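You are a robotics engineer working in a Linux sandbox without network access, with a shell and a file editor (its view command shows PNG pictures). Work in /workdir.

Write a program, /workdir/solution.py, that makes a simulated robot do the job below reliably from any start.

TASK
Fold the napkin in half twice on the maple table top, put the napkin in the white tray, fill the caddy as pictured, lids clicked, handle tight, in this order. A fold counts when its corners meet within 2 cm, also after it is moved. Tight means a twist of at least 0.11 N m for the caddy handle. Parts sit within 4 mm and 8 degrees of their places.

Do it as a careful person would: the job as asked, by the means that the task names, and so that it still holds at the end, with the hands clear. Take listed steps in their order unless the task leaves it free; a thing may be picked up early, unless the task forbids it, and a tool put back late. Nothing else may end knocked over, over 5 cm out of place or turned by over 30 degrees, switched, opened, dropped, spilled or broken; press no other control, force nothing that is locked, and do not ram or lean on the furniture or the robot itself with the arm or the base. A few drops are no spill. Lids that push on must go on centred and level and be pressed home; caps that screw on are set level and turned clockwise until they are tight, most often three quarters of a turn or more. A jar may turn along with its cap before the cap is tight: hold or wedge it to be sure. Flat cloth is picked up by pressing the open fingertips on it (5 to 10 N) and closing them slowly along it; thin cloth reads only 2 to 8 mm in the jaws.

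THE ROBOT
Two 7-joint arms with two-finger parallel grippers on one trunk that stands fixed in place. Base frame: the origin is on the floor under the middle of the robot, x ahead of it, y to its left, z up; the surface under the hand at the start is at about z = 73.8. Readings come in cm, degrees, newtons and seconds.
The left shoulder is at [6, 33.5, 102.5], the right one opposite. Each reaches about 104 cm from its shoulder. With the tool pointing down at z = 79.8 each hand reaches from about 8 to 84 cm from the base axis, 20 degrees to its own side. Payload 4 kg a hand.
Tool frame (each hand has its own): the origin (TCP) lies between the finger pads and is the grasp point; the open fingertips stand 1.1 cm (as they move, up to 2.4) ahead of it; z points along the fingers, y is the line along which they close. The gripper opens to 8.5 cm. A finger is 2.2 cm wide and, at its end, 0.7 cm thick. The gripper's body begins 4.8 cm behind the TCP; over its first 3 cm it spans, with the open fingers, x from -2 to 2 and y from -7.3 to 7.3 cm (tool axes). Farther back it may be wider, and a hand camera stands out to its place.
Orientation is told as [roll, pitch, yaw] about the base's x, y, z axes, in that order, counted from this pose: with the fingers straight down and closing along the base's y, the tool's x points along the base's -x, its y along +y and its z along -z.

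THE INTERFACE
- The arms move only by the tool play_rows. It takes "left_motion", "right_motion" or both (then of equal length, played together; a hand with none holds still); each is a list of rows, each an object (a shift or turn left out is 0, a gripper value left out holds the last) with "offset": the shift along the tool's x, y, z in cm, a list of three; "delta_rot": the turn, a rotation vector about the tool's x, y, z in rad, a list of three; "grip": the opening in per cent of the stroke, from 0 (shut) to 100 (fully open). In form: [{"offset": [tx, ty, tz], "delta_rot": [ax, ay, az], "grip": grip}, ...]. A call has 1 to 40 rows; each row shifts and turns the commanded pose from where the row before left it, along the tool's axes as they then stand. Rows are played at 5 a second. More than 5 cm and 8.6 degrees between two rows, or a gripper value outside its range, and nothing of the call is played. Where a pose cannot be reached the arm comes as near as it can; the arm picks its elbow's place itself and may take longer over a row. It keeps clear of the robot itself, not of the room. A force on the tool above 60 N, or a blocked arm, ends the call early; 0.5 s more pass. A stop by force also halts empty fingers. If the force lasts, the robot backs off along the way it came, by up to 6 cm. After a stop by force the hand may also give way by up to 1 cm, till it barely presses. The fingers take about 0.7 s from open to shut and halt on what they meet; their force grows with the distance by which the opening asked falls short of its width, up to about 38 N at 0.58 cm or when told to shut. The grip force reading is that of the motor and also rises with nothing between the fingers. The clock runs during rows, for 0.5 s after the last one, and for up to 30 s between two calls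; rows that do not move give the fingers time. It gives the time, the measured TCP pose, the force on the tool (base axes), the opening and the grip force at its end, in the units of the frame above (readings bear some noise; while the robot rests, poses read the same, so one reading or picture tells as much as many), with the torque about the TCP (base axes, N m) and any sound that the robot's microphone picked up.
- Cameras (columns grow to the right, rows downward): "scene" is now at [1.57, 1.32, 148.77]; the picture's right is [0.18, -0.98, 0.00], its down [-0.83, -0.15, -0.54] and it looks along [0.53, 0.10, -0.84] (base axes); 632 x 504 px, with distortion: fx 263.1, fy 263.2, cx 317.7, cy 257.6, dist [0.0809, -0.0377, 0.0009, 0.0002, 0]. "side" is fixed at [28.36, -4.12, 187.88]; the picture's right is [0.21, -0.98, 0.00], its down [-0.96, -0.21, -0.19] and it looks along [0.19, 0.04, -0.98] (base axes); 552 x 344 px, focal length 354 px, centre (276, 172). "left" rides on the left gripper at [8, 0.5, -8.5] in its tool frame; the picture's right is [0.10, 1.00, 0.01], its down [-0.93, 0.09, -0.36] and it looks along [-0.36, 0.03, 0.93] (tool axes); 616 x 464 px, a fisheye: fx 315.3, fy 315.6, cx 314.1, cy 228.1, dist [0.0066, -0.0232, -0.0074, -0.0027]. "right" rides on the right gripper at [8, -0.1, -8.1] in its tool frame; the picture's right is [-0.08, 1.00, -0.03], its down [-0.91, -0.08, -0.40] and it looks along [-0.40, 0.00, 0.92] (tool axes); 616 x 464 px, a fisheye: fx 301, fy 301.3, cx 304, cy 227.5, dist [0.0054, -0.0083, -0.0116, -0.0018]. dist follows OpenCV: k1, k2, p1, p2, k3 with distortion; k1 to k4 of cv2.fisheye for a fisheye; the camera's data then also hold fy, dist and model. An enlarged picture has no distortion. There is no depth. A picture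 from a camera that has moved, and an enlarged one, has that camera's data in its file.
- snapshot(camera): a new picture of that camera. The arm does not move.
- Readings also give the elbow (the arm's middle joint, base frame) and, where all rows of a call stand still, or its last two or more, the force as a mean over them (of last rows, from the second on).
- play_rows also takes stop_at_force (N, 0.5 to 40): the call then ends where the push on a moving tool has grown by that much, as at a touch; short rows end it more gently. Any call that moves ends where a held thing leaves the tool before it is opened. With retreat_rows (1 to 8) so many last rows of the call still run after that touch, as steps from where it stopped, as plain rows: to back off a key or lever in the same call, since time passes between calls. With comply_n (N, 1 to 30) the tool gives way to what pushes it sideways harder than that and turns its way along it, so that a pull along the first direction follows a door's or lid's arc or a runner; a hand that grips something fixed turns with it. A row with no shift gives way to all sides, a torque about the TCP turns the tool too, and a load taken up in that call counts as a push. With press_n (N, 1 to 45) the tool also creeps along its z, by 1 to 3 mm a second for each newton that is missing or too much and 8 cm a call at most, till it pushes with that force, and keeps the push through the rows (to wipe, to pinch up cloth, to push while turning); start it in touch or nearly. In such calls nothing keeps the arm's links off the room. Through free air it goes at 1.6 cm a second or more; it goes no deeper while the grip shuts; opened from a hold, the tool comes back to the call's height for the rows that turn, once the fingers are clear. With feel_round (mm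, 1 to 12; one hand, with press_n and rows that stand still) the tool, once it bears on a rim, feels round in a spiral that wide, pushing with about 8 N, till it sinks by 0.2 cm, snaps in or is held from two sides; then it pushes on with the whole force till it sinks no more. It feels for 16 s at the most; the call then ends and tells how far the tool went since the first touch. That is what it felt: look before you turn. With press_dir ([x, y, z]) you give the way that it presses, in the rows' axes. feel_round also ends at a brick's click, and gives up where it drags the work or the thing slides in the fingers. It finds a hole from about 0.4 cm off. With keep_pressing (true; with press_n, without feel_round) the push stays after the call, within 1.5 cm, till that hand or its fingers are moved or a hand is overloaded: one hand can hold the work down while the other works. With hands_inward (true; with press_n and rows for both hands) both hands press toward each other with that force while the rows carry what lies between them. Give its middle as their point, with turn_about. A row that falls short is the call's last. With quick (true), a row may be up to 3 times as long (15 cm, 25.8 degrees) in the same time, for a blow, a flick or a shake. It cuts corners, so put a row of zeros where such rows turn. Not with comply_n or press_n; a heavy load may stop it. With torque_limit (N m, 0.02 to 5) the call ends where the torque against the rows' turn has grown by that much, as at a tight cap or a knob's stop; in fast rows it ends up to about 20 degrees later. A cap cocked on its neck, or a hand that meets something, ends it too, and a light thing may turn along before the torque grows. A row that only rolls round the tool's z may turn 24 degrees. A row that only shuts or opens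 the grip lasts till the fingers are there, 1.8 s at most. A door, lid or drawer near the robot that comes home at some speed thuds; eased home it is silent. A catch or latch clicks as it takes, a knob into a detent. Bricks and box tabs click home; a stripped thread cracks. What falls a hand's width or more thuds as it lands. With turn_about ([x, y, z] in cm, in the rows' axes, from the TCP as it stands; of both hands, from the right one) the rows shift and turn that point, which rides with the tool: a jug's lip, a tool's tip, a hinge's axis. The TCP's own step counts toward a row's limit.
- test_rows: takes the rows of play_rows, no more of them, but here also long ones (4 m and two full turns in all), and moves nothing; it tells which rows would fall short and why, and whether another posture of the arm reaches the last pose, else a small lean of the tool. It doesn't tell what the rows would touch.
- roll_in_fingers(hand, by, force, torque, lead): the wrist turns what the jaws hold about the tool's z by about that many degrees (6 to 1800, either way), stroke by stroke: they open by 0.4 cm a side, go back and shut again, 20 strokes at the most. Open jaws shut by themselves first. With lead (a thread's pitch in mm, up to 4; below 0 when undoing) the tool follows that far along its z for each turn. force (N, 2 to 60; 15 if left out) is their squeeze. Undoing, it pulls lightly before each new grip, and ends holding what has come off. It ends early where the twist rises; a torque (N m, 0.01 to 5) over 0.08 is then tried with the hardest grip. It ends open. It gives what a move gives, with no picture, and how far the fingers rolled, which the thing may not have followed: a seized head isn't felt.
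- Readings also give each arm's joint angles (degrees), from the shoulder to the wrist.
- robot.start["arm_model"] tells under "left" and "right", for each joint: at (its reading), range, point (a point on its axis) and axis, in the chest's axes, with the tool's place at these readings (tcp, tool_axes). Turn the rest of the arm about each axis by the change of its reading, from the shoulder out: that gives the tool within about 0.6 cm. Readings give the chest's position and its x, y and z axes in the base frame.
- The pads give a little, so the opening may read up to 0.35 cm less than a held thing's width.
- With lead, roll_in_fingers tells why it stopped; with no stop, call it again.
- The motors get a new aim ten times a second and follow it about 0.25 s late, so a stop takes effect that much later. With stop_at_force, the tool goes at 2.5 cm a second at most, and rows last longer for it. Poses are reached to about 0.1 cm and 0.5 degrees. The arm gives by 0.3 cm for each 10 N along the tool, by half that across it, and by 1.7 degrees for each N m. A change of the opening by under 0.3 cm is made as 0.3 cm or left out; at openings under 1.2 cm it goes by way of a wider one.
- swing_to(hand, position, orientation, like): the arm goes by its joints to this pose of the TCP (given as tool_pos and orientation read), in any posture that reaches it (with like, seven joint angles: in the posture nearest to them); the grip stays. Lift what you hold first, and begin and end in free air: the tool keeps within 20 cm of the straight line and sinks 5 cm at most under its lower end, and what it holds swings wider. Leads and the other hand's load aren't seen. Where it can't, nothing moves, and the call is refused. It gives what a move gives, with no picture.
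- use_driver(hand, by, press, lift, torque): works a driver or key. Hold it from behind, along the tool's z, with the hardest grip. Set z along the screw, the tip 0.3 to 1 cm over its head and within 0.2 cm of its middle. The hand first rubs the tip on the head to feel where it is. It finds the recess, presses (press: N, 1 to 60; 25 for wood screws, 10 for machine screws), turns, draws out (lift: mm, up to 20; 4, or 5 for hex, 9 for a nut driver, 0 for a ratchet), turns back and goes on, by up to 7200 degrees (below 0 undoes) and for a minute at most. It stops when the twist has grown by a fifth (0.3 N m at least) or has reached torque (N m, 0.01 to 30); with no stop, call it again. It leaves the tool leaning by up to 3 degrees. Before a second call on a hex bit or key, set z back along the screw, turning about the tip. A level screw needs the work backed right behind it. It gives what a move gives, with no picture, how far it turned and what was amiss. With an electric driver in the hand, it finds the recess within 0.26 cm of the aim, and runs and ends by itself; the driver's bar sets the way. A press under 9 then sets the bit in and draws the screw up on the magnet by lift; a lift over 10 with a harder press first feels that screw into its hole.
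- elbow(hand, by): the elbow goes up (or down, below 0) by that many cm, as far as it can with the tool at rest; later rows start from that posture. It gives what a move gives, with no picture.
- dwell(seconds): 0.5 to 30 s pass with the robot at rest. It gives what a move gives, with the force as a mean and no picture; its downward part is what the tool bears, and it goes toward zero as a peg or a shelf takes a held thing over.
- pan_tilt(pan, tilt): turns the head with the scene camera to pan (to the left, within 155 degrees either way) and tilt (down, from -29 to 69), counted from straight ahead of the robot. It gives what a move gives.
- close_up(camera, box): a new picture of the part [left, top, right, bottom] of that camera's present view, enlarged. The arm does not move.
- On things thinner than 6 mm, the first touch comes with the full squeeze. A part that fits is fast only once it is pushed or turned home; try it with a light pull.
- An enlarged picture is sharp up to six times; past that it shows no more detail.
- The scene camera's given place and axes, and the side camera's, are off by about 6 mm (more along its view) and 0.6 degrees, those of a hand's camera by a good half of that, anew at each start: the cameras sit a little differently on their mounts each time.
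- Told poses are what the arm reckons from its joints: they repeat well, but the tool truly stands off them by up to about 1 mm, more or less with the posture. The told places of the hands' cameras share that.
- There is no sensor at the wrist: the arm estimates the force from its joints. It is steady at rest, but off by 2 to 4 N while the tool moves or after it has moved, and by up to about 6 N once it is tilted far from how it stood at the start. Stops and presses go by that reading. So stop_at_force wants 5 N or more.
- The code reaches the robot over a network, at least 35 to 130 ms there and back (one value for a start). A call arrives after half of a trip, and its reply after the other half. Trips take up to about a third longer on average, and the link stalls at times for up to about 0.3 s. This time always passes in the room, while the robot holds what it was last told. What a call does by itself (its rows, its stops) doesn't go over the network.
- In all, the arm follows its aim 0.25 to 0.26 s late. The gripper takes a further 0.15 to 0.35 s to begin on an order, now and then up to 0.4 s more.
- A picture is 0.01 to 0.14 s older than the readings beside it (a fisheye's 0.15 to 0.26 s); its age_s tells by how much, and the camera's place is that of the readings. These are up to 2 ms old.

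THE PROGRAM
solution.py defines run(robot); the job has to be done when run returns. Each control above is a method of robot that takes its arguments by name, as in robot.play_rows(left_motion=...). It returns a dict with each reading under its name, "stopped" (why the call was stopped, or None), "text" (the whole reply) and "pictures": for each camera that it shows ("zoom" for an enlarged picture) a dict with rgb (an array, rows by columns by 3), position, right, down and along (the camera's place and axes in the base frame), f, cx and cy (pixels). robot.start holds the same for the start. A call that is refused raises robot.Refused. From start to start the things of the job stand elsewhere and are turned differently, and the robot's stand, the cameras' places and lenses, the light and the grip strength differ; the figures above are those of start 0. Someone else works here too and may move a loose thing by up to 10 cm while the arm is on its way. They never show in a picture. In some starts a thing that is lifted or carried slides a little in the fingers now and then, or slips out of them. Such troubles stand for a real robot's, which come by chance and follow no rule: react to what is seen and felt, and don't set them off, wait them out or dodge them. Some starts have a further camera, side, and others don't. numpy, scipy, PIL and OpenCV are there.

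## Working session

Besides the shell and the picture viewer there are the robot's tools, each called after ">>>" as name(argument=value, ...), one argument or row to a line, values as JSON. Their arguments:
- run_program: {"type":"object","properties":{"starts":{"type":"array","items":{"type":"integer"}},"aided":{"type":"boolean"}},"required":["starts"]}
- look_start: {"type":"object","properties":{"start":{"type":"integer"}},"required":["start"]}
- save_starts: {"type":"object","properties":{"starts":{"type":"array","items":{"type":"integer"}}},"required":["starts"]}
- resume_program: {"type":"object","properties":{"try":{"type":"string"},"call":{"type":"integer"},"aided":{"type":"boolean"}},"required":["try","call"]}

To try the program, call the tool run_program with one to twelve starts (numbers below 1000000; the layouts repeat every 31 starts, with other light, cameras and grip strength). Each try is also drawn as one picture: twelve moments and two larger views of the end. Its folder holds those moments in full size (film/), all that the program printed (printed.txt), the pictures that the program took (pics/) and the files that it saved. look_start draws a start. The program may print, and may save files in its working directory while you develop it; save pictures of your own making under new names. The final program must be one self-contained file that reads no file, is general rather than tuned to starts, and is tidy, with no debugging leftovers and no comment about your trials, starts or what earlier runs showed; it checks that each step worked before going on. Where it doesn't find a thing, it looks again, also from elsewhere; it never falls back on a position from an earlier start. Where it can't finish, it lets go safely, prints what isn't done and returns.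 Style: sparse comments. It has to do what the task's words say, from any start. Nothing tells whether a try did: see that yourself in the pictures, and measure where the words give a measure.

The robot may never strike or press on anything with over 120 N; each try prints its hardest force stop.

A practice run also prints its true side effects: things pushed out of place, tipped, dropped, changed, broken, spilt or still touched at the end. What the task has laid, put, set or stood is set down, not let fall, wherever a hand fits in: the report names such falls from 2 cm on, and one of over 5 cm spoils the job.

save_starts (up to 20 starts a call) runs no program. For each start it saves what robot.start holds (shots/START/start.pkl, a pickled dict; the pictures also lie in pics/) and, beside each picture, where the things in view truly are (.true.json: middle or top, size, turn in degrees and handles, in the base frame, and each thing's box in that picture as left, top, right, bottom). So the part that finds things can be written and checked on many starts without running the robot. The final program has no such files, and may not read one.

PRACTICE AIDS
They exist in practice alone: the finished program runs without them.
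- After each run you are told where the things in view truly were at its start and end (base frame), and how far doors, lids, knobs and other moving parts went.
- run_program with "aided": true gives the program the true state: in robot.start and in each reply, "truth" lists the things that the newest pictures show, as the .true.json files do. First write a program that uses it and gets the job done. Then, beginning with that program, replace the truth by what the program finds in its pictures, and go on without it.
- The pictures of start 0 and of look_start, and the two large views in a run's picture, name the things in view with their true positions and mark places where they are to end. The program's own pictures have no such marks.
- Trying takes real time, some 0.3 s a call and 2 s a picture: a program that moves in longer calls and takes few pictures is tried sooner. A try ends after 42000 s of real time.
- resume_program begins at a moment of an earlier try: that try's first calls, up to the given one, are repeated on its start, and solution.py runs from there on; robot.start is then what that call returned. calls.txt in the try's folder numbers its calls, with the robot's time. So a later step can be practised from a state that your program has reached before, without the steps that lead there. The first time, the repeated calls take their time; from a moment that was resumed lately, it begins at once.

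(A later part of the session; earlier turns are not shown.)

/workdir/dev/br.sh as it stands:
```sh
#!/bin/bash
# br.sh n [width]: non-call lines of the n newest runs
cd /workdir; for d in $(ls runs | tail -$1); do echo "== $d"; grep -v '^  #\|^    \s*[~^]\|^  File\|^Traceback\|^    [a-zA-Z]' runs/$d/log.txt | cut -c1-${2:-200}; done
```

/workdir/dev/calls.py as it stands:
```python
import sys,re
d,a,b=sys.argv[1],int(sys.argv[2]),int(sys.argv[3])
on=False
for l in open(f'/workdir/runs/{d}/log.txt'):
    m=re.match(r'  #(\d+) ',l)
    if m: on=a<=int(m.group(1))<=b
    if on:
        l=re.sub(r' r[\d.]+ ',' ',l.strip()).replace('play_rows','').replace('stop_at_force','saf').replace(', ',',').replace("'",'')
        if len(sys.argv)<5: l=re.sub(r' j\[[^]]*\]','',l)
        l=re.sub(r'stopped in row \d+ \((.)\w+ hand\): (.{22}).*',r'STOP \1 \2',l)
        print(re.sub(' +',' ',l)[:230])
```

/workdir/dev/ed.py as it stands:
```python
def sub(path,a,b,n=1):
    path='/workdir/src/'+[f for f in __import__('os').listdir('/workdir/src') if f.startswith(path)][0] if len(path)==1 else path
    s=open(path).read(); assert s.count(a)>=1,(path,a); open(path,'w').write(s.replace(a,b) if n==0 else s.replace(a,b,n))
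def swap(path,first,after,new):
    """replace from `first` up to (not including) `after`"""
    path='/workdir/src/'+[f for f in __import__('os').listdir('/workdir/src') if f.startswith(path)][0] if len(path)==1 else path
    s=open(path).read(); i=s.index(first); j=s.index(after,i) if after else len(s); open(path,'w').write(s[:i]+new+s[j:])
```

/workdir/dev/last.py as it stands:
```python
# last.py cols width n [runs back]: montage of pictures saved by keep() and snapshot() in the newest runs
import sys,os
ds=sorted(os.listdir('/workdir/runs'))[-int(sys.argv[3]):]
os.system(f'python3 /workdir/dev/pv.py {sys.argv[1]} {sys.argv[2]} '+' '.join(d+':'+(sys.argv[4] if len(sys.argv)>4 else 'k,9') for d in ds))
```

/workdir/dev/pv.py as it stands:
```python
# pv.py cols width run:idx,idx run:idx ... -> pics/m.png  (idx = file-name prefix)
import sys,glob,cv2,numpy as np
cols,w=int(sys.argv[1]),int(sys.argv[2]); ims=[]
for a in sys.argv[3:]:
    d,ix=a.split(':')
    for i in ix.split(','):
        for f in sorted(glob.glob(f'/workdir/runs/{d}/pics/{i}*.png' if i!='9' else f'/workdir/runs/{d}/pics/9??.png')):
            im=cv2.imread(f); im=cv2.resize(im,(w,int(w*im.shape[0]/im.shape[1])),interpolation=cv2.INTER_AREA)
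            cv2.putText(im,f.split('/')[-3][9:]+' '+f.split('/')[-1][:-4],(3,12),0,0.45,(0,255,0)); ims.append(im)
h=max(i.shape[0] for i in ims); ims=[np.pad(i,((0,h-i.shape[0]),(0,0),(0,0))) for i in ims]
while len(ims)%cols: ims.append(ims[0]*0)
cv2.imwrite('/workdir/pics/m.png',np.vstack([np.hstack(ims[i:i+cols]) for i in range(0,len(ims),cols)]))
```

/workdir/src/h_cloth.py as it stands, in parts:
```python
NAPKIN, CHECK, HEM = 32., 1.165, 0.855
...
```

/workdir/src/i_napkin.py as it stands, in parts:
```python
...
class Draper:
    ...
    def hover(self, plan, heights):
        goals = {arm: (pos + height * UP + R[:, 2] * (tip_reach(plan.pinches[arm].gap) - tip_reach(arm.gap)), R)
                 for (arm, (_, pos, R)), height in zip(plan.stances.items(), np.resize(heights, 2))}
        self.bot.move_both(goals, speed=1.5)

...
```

```bash
cd /workdir && cat > dev/br2.sh <<'E'
#!/bin/bash
# compact log of the n newest runs
/workdir/dev/br.sh $1 400 | grep -v '^strays\|^calib\|^CHECK\|^lane\|^slid' | sed 's/np.float64//g; s/[]()[,'"'"']//g; s/^NAP \([0-9]*\) call \([0-9]*\)/#\1@\2/; s/pinched/pin/; s/stretched/str/; s/ 14 True//; s/ 14 False/r/; s/right/R/g; s/left/L/g' | awk '/^==/{printf "\n%s\n",$0;next} /^HANG|spread|^creases|^PRINT|^judge/{printf "\n%s | ",$0;next} {printf "%s | ",$0}'; echo
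E
chmod +x dev/br2.sh; dev/br2.sh 4; python3 dev/last.py 10 175 4 9
```

```text
== 061_start10
#0@23 0.23 | take -48 4.7 | pin 4 R 31.7 36.8 0.76 | #1@42 0.24 | take 37 5.6r | pin 16 L 13.7 51.2 1.21 | str 16.8 -> 31.0 pull 0.5 2 | #2@55 0.56 | take -103 4.7 | pin 1 R 8.8 42.8 0.65 | str 23.6 -> 31.1 pull 1.0 1 | #3@70 0.42 | take -86 4.7 | pin 15 L 10.3 45.6 0.68 | str 20.3 -> 26.0 pull 2.2 1 | #4@86 0.68 | #5@88 0.67 | take -95 4.7 | pin 20 R 5.2 56.6 0.16 | str 22.4 -> 26.8 pull 2.9 1 | #6@104 0.71 | #7@106 0.68 | take -97 4.7 | pin 16 L 6.1 36.2 0.2 | str 22.4 -> 27.3 pull 1.5 1 | #8@121 0.78 | #9@123 0.73 | #10@137 0.76 | take -72 4.7 | pin 1 R 5.7 36.3 0.76 | #11@145 0.22 | take 34 5.6r | pin 16 L 12.8 51.8 0.88 | str 17.9 -> 31.0 pull 0.0 1 | #12@157 0.43 | take -103 4.7 | pin 0 R 10.0 45.1 0.43 | str 21.8 -> 30.7 pull 4.6 1 | #13@173 0.6 | #14@187 0.63 | pin 43 L 17.7 63.5 0.2 R 7.4 38.2 0.59 | str 26.4 -> 29.5 pull 0.8 1 | #15@198 0.79 | #16@200 0.78 | take 9 5.6r | pin 16 L 5.2 42.7 0.59 | str 24.4 -> 30.1 pull 3.5 1 | #17@216 0.54 | take -56 4.7 | pin 2 R 13.7 36.0 0.52 | str 25.2 -> 30.9 pull -0.0 1 | #18@231 0.39 | take -74 4.7 | pin 15 L 15.3 53.8 0.59 | str 22.9 -> 27.6 pull 1.1 1 | #19@246 0.73 | #20@248 0.69 | take -92 4.7 | pin 21 R 6.5 57.4 0.2 | str 21.1 -> 27.1 pull 4.7 1 | #21@264 0.72 | #22@266 0.71 | take -102 4.7 | pin 16 L 5.5 34.8 0.2 | str 22.4 -> 24.8 pull 2.0 1 | #23@281 0.7 | #24@283 0.68 | #25@297 0.71 | 
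creases 0.99 1.0 1.0 0.45 0.46 0.85  | pin 19 L 9.7 61.3 0.49 R 7.8 36.1 0.2 | str 24.3 -> 26.5 pull 3.9 1 | #26@309 0.7 | #27@311 0.7 | take -31 4.7 | pin 15 L 6.5 58.8 0.65 | str 30.8 -> 31.0 pull 0.7 1 | #28@326 0.41 | take 25 5.6r | pin 0 R 15.3 39.4 0.65 | str 22.8 -> 30.2 pull 2.6 1 | #29@342 0.61 | take -78 4.7 | pin 16 L 7.8 54.3 0.2 | str 26.6 -> 30.9 pull 0.5 1 | #30@357 0.44 | take -103 4.7 | pin 0 R 9.2 46.9 0.2 | str 21.0 -> 27.5 pull 2.1 1 | #31@373 0.58 | take -79 4.7 | pin 22 L 4.8 39.4 0.79 | str 20.6 -> 23.8 pull 1.4 1 | #32@388 0.71 | #33@390 0.71 | #34@404 0.74 | <run_path>.Trouble: the napkin does not come to lie flat |  | 
== 061_start2
#0@23 0.21 | take -60 4.7 | pin 7 R 33.8 42.2 0.47 | carried R 1.6 1 | #1@42 0.28 | take -50 4.7 | pin 5 L 5.7 43.7 0.4 | str 23.2 -> 31.0 pull 0.9 1 | #2@53 0.39 | take 6 5.6r | pin 0 R 9.6 42.8 0.31 | str 22.4 -> 29.9 pull 2.1 1 | #3@69 0.77 | #4@83 0.8 | 
creases 1.02 1.01 1.01 0.95 0.95 0.95 -74 -70 | pin 5 L 21.5 57.0 0.19 R 21.3 33.0 0.53 | str 23.3 -> 24.6 pull 1.0 5 | 
HANG 0.416.1-14.7 -0.715.0-14.5 -0.2-16.0-14.7 2.1-15.0-14.1 | 
#5@112 0.52 4.261.60.5 4.660.40.7 4.529.00.5 4.529.40.0 near 1.2 1.2 0.6 0.6 spread 32.5 box 33.1 17.0 | pin 27 L 18.1 45.2 0.28 R 6.6 45.3 0.31 | str 11.2 -> 11.7 pull 2.5 2 | 
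HANG -0.6-5.8-15.1 -0.7-7.1-12.9 1.1-8.0-12.5 -0.7-7.5-12.0 | 
#6@147 0.26 3.939.00.4 6.138.21.1 6.637.20.0 6.937.70.6 near 2.4 1.1 0.8 0.8 spread 3.3 box 18.7 16.8 | pin 13 L 20.3 50.9 0.43 | 
#7@168 0.26 28.664.01.2 30.565.41.4 31.961.90.4 31.863.01.4 near 2.3 2.3 1.4 1.4 spread 4.0 box 18.7 17.3 | 
== 061_start25
#0@23 0.24 | take -53 4.7 | pin 16 L 36.1 36.5 0.24 | carried L 1.7 1 | #1@64 0.27 | #2@66 0.24 | take -50 4.7 | pin 1 R 8.2 43.6 0.53 | str 20.4 -> 31.0 pull -0.1 1 | #3@77 0.42 | take -116 4.7 | pin 0 L 5.6 48.2 0.64 | str 25.2 -> 31.0 pull 1.5 1 | #4@92 0.84 | #5@94 0.8 | #6@108 0.89 | 
creases 0.98 0.98 0.98 1.01 1.01 1.01 -74 -70 | pin 5 L 21.2 58.0 0.2 R 21.5 34.0 0.4 | str 23.4 -> 24.7 pull 1.2 5 | 
HANG 0.8-16.1-14.6 0.915.9-14.6 -0.216.0-14.8 0.6-15.1-14.5 | 
#7@137 0.52 4.730.20.4 4.262.20.1 4.262.50.1 4.931.10.5 near 0.9 0.3 0.3 0.9 spread 32.4 box 33.1 16.7 | pin 30 L 17.9 46.5 0.35 R 6.6 46.3 0.29 | str 11.0 -> 11.8 pull 0.9 3 | 
HANG -0.4-1.9-15.2 0.4-5.4-13.1 -0.4-6.4-13.0 0.7-5.3-13.3 | 
#8@172 0.27 3.642.90.1 5.939.50.1 5.839.10.1 5.740.20.1 near 3.4 0.4 0.4 0.7 spread 4.4 box 18.7 17.1 | pin 2 L 20.5 52.4 1.23 | 
#9@193 0.25 21.464.90.5 23.368.10.6 23.368.40.7 23.666.40.5 near 2.6 0.3 0.3 1.7 spread 4.0 box 18.2 15.5 | 
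== 061_start7
#0@23 0.23 | take -70 4.7 | pin 0 L 30.9 36.4 0.35 | #1@64 0.3 | #2@66 0.24 | take -44 4.7 | pin 2 R 9.3 46.0 0.47 | str 18.1 -> 30.8 pull -0.4 1 | #3@78 0.42 | take -59 4.7 | pin 0 L 7.7 44.3 0.86 | str 21.8 -> 27.4 pull 1.4 1 | #4@93 0.83 | #5@95 0.8 | #6@109 0.81 | 
creases 0.99 0.99 0.99 1.02 1.01 0.98 -70 -69 | pin 10 L 20.3 55.4 0.2 R 21.8 32.7 0.2 | str 21.9 -> 24.3 pull 0.4 8 | 
HANG 1.1-15.8-14.5 1.215.2-14.2 -0.317.3-13.0 0.7-14.8-14.5 | 
#7@141 0.51 4.428.6-0.0 4.160.2-0.0 5.361.9-0.0 4.429.30.1 near 0.7 2.1 2.1 0.7 spread 33.2 box 33.3 16.7 | pin 27 L 17.6 44.9 0.23 R 6.7 45.2 0.27 | str 10.6 -> 11.4 pull 0.8 3 | 
HANG 0.3-5.1-15.9 0.3-7.4-12.9 -0.5-7.2-13.2 0.6-6.4-13.5 | 
#8@176 0.28 3.539.6-0.0 6.437.0-0.0 5.637.3-0.0 6.038.1-0.0 near 3.  0.9 0.9 0.9 spread 4.0 box 19.0 17.5 | pin 4 L 19.9 50.4 0.51 | 
#9@197 0.26 26.763.91.7 30.363.90.5 30.364.40.7 29.063.10.5 near 2.7 0.5 0.5 1.5 spread 3.8 box 17.4 15.5 | 
```

View /workdir/pics/m.png

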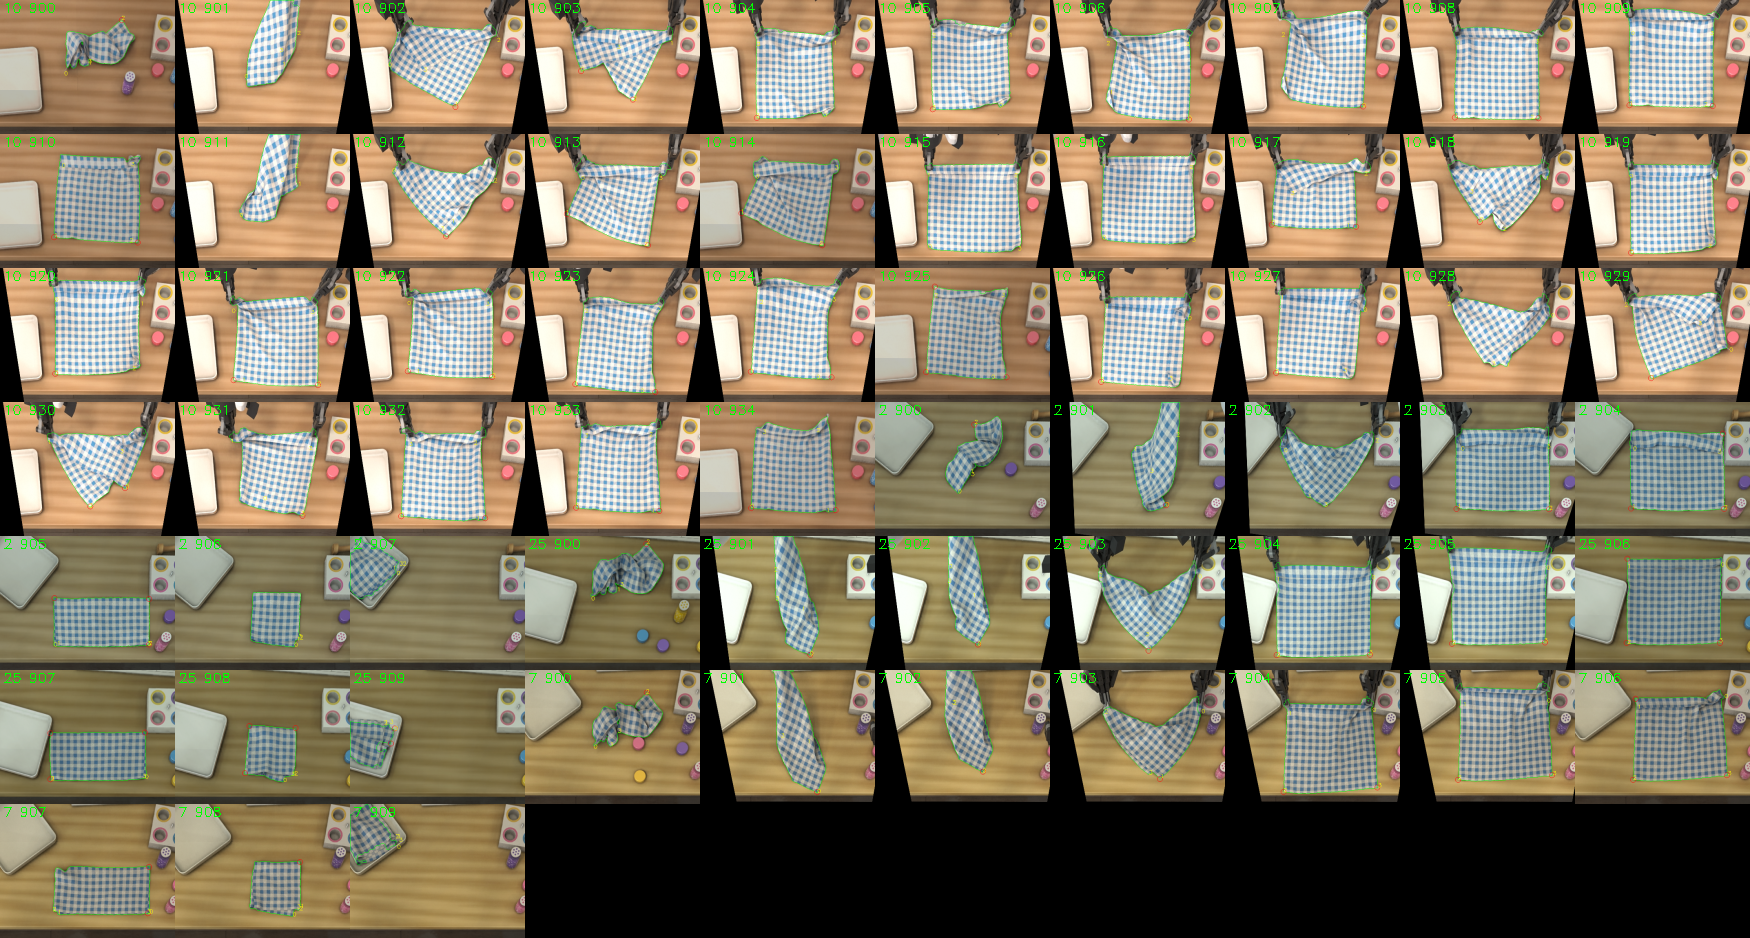

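```bash
cd /workdir
sed -i 's/s\/\[\]()\[,/s\/,\\([-0-9]\\)\/;\\1\/g; s\/[]()[,/' dev/br2.sh; python3 dev/pv.py 3 560 061_start2:k01,k02,k03 061_start25:k01,k02,k03 061_start7:k01,k02,k03; python3 dev/calls.py 061_start25 140 153 | cut -c1-200
```

```text
#140 t265.5 L [59.98,0.35,81.78] [0.0,-15.0,-176.6] F[0.4,1.2,-1.1] g8.16 R [47.84,-0.34,81.88] [0.0,30.3,-176.9] F[0.1,-0.4,0.6] g8.16
#141 t266.8 L [59.84,0.36,76.24] [0.0,-15.0,-177.1] F[-0.8,2.1,-1.2] g8.16 R [47.77,-0.33,76.35] [-0.1,29.7,-176.9] F[0.0,1.7,2.3] g8.16
#142 {press_n: 9} t270.8 L [60.02,0.21,76.77] [0.6,-14.5,-176.9] F[-0.5,1.5,10.3] g4.07 R [48.0,-0.33,76.98] [-0.4,30.0,-176.9] F[-0.6,1.7,9.5] g3.92
#143 t272.2 L [60.05,0.3,76.82] [0.4,-15.2,-177.0] F[-0.3,1.1,0.6] g4.05 R [47.09,-0.47,77.48] [0.2,30.0,-176.6] F[-0.9,0.5,1.0] g3.87 STOP r the held thing left th
#144 close_up {camera: scene,box: [266,216,380,307]} t
#145 t273.8 R [47.09,-0.46,77.49] [0.2,30.0,-176.6] F[-0.8,0.7,1.1] g8.12
#146 t274.6 L [60.18,0.4,77.22] [0.2,-15.2,-176.9] F[0.0,0.3,-1.9] g4.05 R [47.84,-0.41,76.39] [0.2,30.0,-176.6] F[0.6,0.8,1.4] g8.12
#147 {press_n: 9} t284.1 L [60.05,0.16,76.93] [0.0,-14.7,-176.6] F[0.2,-1.0,9.3] g0.44 R [47.98,-0.37,76.93] [0.0,30.4,-176.9] F[2.1,-0.3,10.8] g3.92
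#148 t285.1 L [60.08,0.55,77.5] [-0.1,-15.4,-176.7] F[0.6,0.6,-0.8] g0.35 R [47.06,-0.39,78.47] [0.1,29.5,-176.1] F[2.2,-0.7,2.3] g3.87 STOP r the held thing left th
#149 close_up {camera: scene,box: [265,214,380,306]} t
#150 t298.1 R [47.05,-0.38,78.46] [0.1,29.5,-176.2] F[1.8,-0.7,2.4] g0.29
pinched 30 [(left,[17.9,46.5],0.35),(right,[6.6,46.3],0.29)]
#151 t299.5 L [59.98,0.59,80.67] [-0.1,-15.4,-176.6] F[-0.4,1.8,-0.9] g0.35 R [47.19,-0.38,81.57] [0.1,29.5,-176.2] F[1.2,0.0,1.3] g0.29
#152 t305.6 L [36.46,5.11,93.99] [-0.2,-15.4,-88.6] F[0.1,1.5,0.6] g0.35 R [36.99,-7.61,93.86] [0.1,29.4,-87.9] F[1.0,1.0,-1.0] g0.29
#153 t306.4 L [36.51,5.41,93.99] [-0.3,-15.4,-88.5] F[-0.2,1.0,-1.3] g0.35
```

View /workdir/pics/m.png

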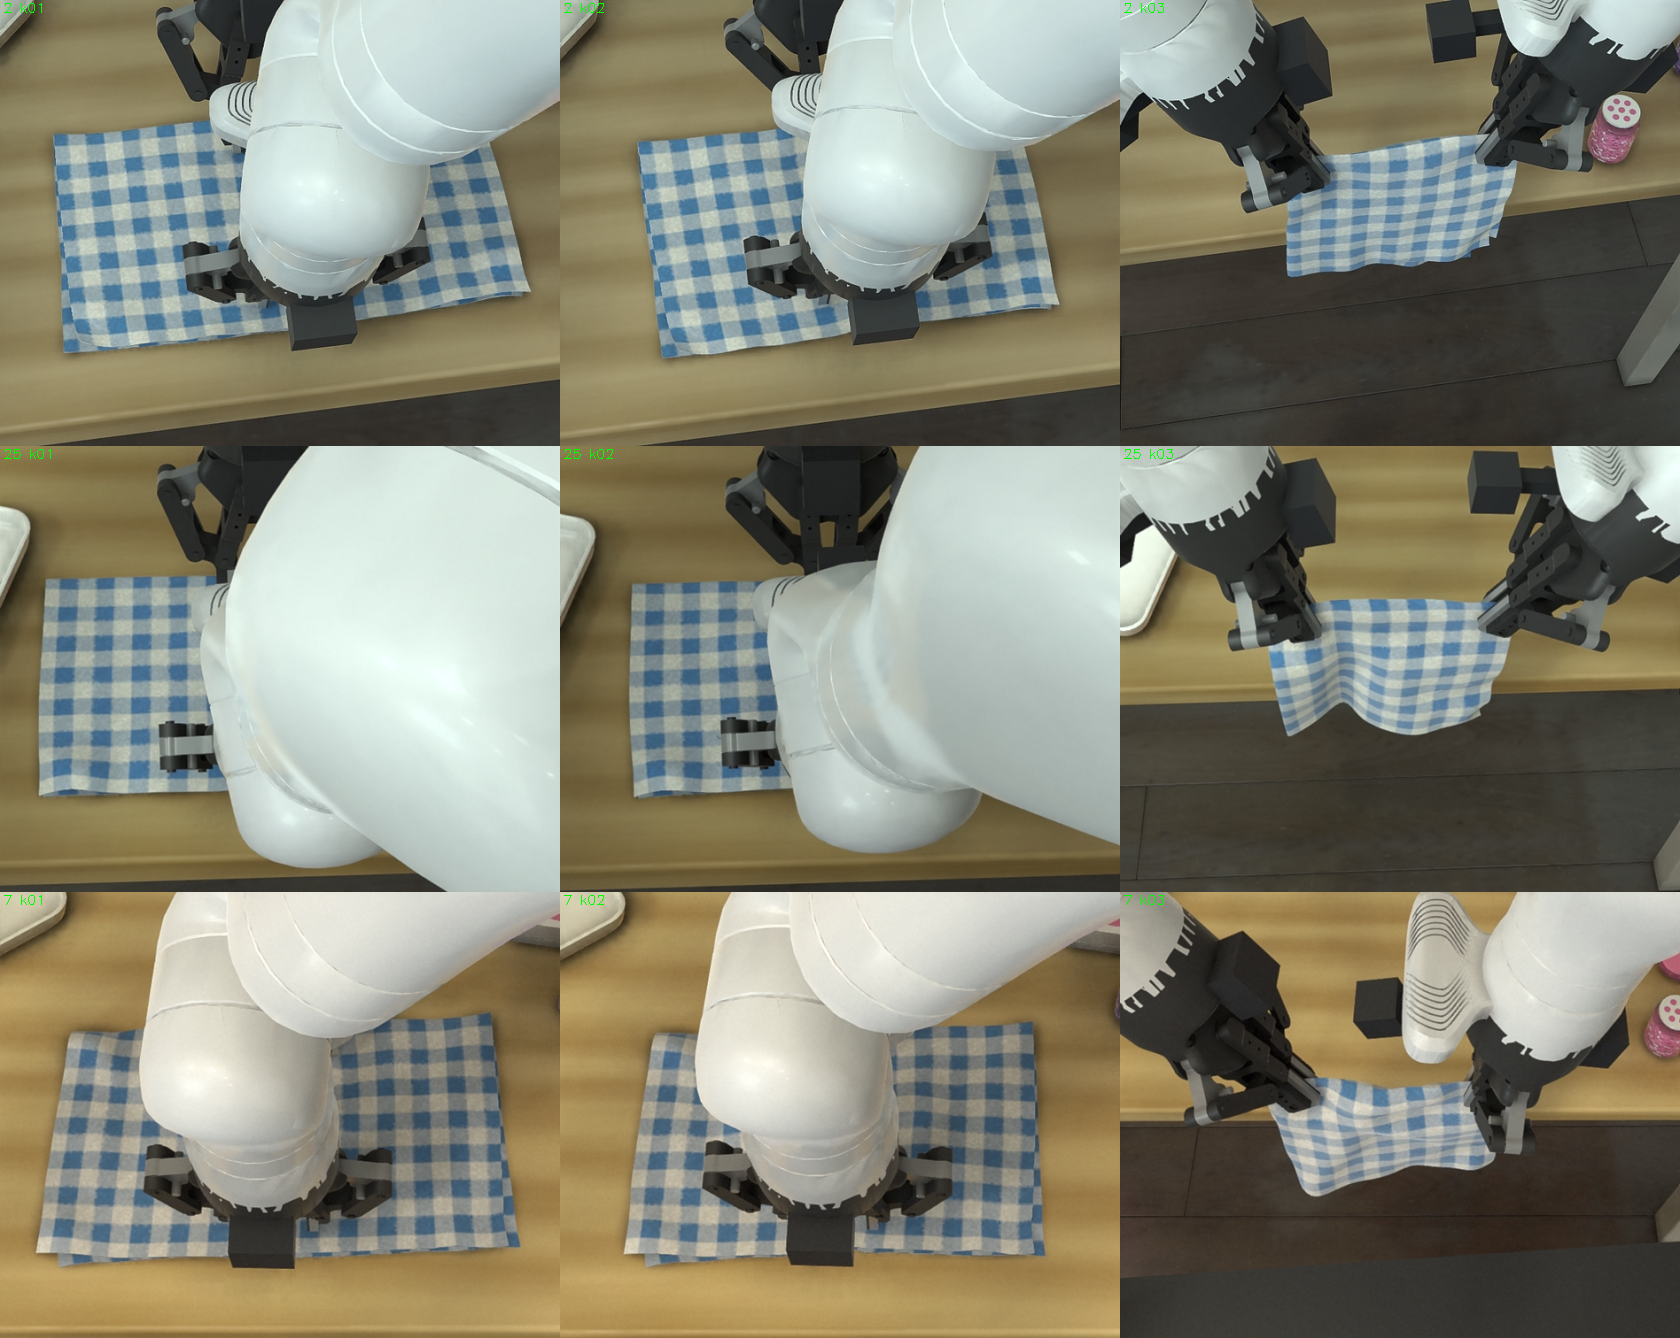

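```bash
cd /workdir
cat dev/t7.py; grep -v '^  #' runs/057_start0/log.txt | cut -c1-150; grep -v '^  #' runs/058_start0/log.txt | cut -c1-150; ls runs/05[678]_start0/pics | grep k0 | tr '\n' ' '; python3 dev/pv.py 4 420 057_start0:k 058_start0:k
```

```text
@guarded
def run(bot):
    params(in_l=4,in_r=2.5,g2=8,f2=8,lag=1,to=4.0,n=2,h=2.2)
    site,F=resumed(bot,'035_start0',20); tb=site.table; L,A=bot.arms; D=F.draper
    def see(): keep(bot.zoom('right',A.tip,7),True)
    plan=F.second_crease()
    for arm,(_,pos,R) in plan.stances.items():
        site.travel(arm, arm.within_reach(pos + at(3*arm.side*tb.leftward, 9), R), R, 8)
    def to(h,gap,speed=1.5):
        bot.move_both({arm:(pos+h*UP+R[:,2]*(tip_reach(8)-tip_reach(gap)),R) for arm,(_,pos,R) in plan.stances.items()},speed=speed)
    to(6,8); lag2(site)
    for i in range(P['n']):
        to(0.5,8)
        bot.play({arm:D.closing_rows(arm,p,P['to']) for arm,p in plan.pinches.items()},press_n=P['f2']); lag2(site,'stroke'); see()
        to(1.2 if i<P['n']-1 else P['h'],P['to'])
        if i<P['n']-1: bot.play({arm:[{'grip':800/8.5},{}] for arm in bot.arms})
        lag2(site,'open')
    for g in (2,1,0):
        bot.play({arm:[{'grip':g*100/8.5},{}] for arm in bot.arms}); lag2(site,g)
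        if g in (2,0): see()
    lag(site)
    bot.move_both({a:(a.pos+14*UP,None) for a in bot.arms},speed=1.5); lag(site); see()
    hanging(site)
crease [15.74 43.44] [ 6.14 43.62]
   len 31.9 lag -0.3 0.4 across -0.2 0.1 s 4.3 4.1 mid -0.0 8.03 8.0
  stroke len 28.5 lag -0.3 0.4 across -0.1 -0.0 s 4.4 3.8 mid -0.0 4.32 4.29
  open len 28.3 lag -0.3 0.4 across -0.1 -0.0 s 4.0 3.9 mid 0.2 8.09 8.03
  stroke len 24.9 lag -0.3 0.4 across -0.1 -0.0 s 4.0 3.5 mid -0.0 4.35 4.35
  open len 24.9 lag -0.2 0.3 across -0.1 -0.0 s 3.9 3.4 mid 0.1 8.0 8.0
  stroke len 21.3 lag -0.3 0.4 across -0.1 -0.0 s 4.0 3.6 mid 0.0 4.41 4.32
  open len 21.3 lag -0.3 0.4 across -0.1 0.1 s 3.9 3.0 mid 0.1 4.44 4.29
  2 len 19.1 lag 0.9 0.9 across 0.6 0.2 s 3.1 3.1 mid -0.1 1.68 1.83
  1 len 19.2 lag 0.9 0.9 across 0.8 0.3 s 3.2 3.8 mid -0.3 0.75 1.19
  0 len 19.2 lag 1.0 1.2 across 0.8 0.3 s 3.6 4.1 mid -0.1 0.41 0.49
 lag [ 9.9  9.9 11.  10.7] 0.41 0.49
 lag [10.4 10.  11.5 11.9] 0.41 0.49
HANG -7.4,0.5,-10.2 -6.1,-1.0,-10.0 -5.7,-1.3,-11.5 -6.1,-0.3,-12.0
crease [15.74 43.44] [ 6.14 43.62]
   len 31.9 lag -0.3 0.4 across -0.2 0.1 s 4.3 4.1 mid -0.0 8.03 8.0
  stroke len 28.0 lag -0.2 0.5 across -0.1 -0.0 s 4.3 3.8 mid -0.0 3.83 3.89
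  open len 27.9 lag -0.3 0.4 across -0.1 -0.0 s 4.0 3.9 mid 0.1 8.0 8.09
  stroke len 24.0 lag -0.3 0.4 across -0.1 -0.0 s 4.3 3.8 mid 0.1 3.89 3.89
  open len 24.1 lag -0.3 0.4 across -0.1 -0.0 s 4.1 3.8 mid 0.2 4.12 3.83
  2 len 24.1 lag -0.3 0.4 across -0.1 -0.0 s 4.1 3.8 mid 0.2 2.03 1.97
  1 len 23.6 lag -0.0 0.4 across 0.1 -0.0 s 3.5 3.8 mid 0.0 1.04 1.28
  0 len 23.3 lag -0.0 0.4 across 0.1 0.1 s 3.2 3.8 mid -0.2 0.43 0.32
 lag [12.  12.  12.4 12. ] 0.43 0.32
 lag [12.8 13.1 14.1 13.2] 0.43 0.32
HANG -7.7,0.2,-12.6 -7.0,-0.9,-13.0 -6.3,-1.0,-14.1 -7.6,0.1,-13.0
k00.png k01.png k02.png k03.png k04.png k05.png k00.png k01.png k02.png k03.png k04.png k05.png k06.png k00.png k01.png k02.png k03.png k04.png k05.png 
```

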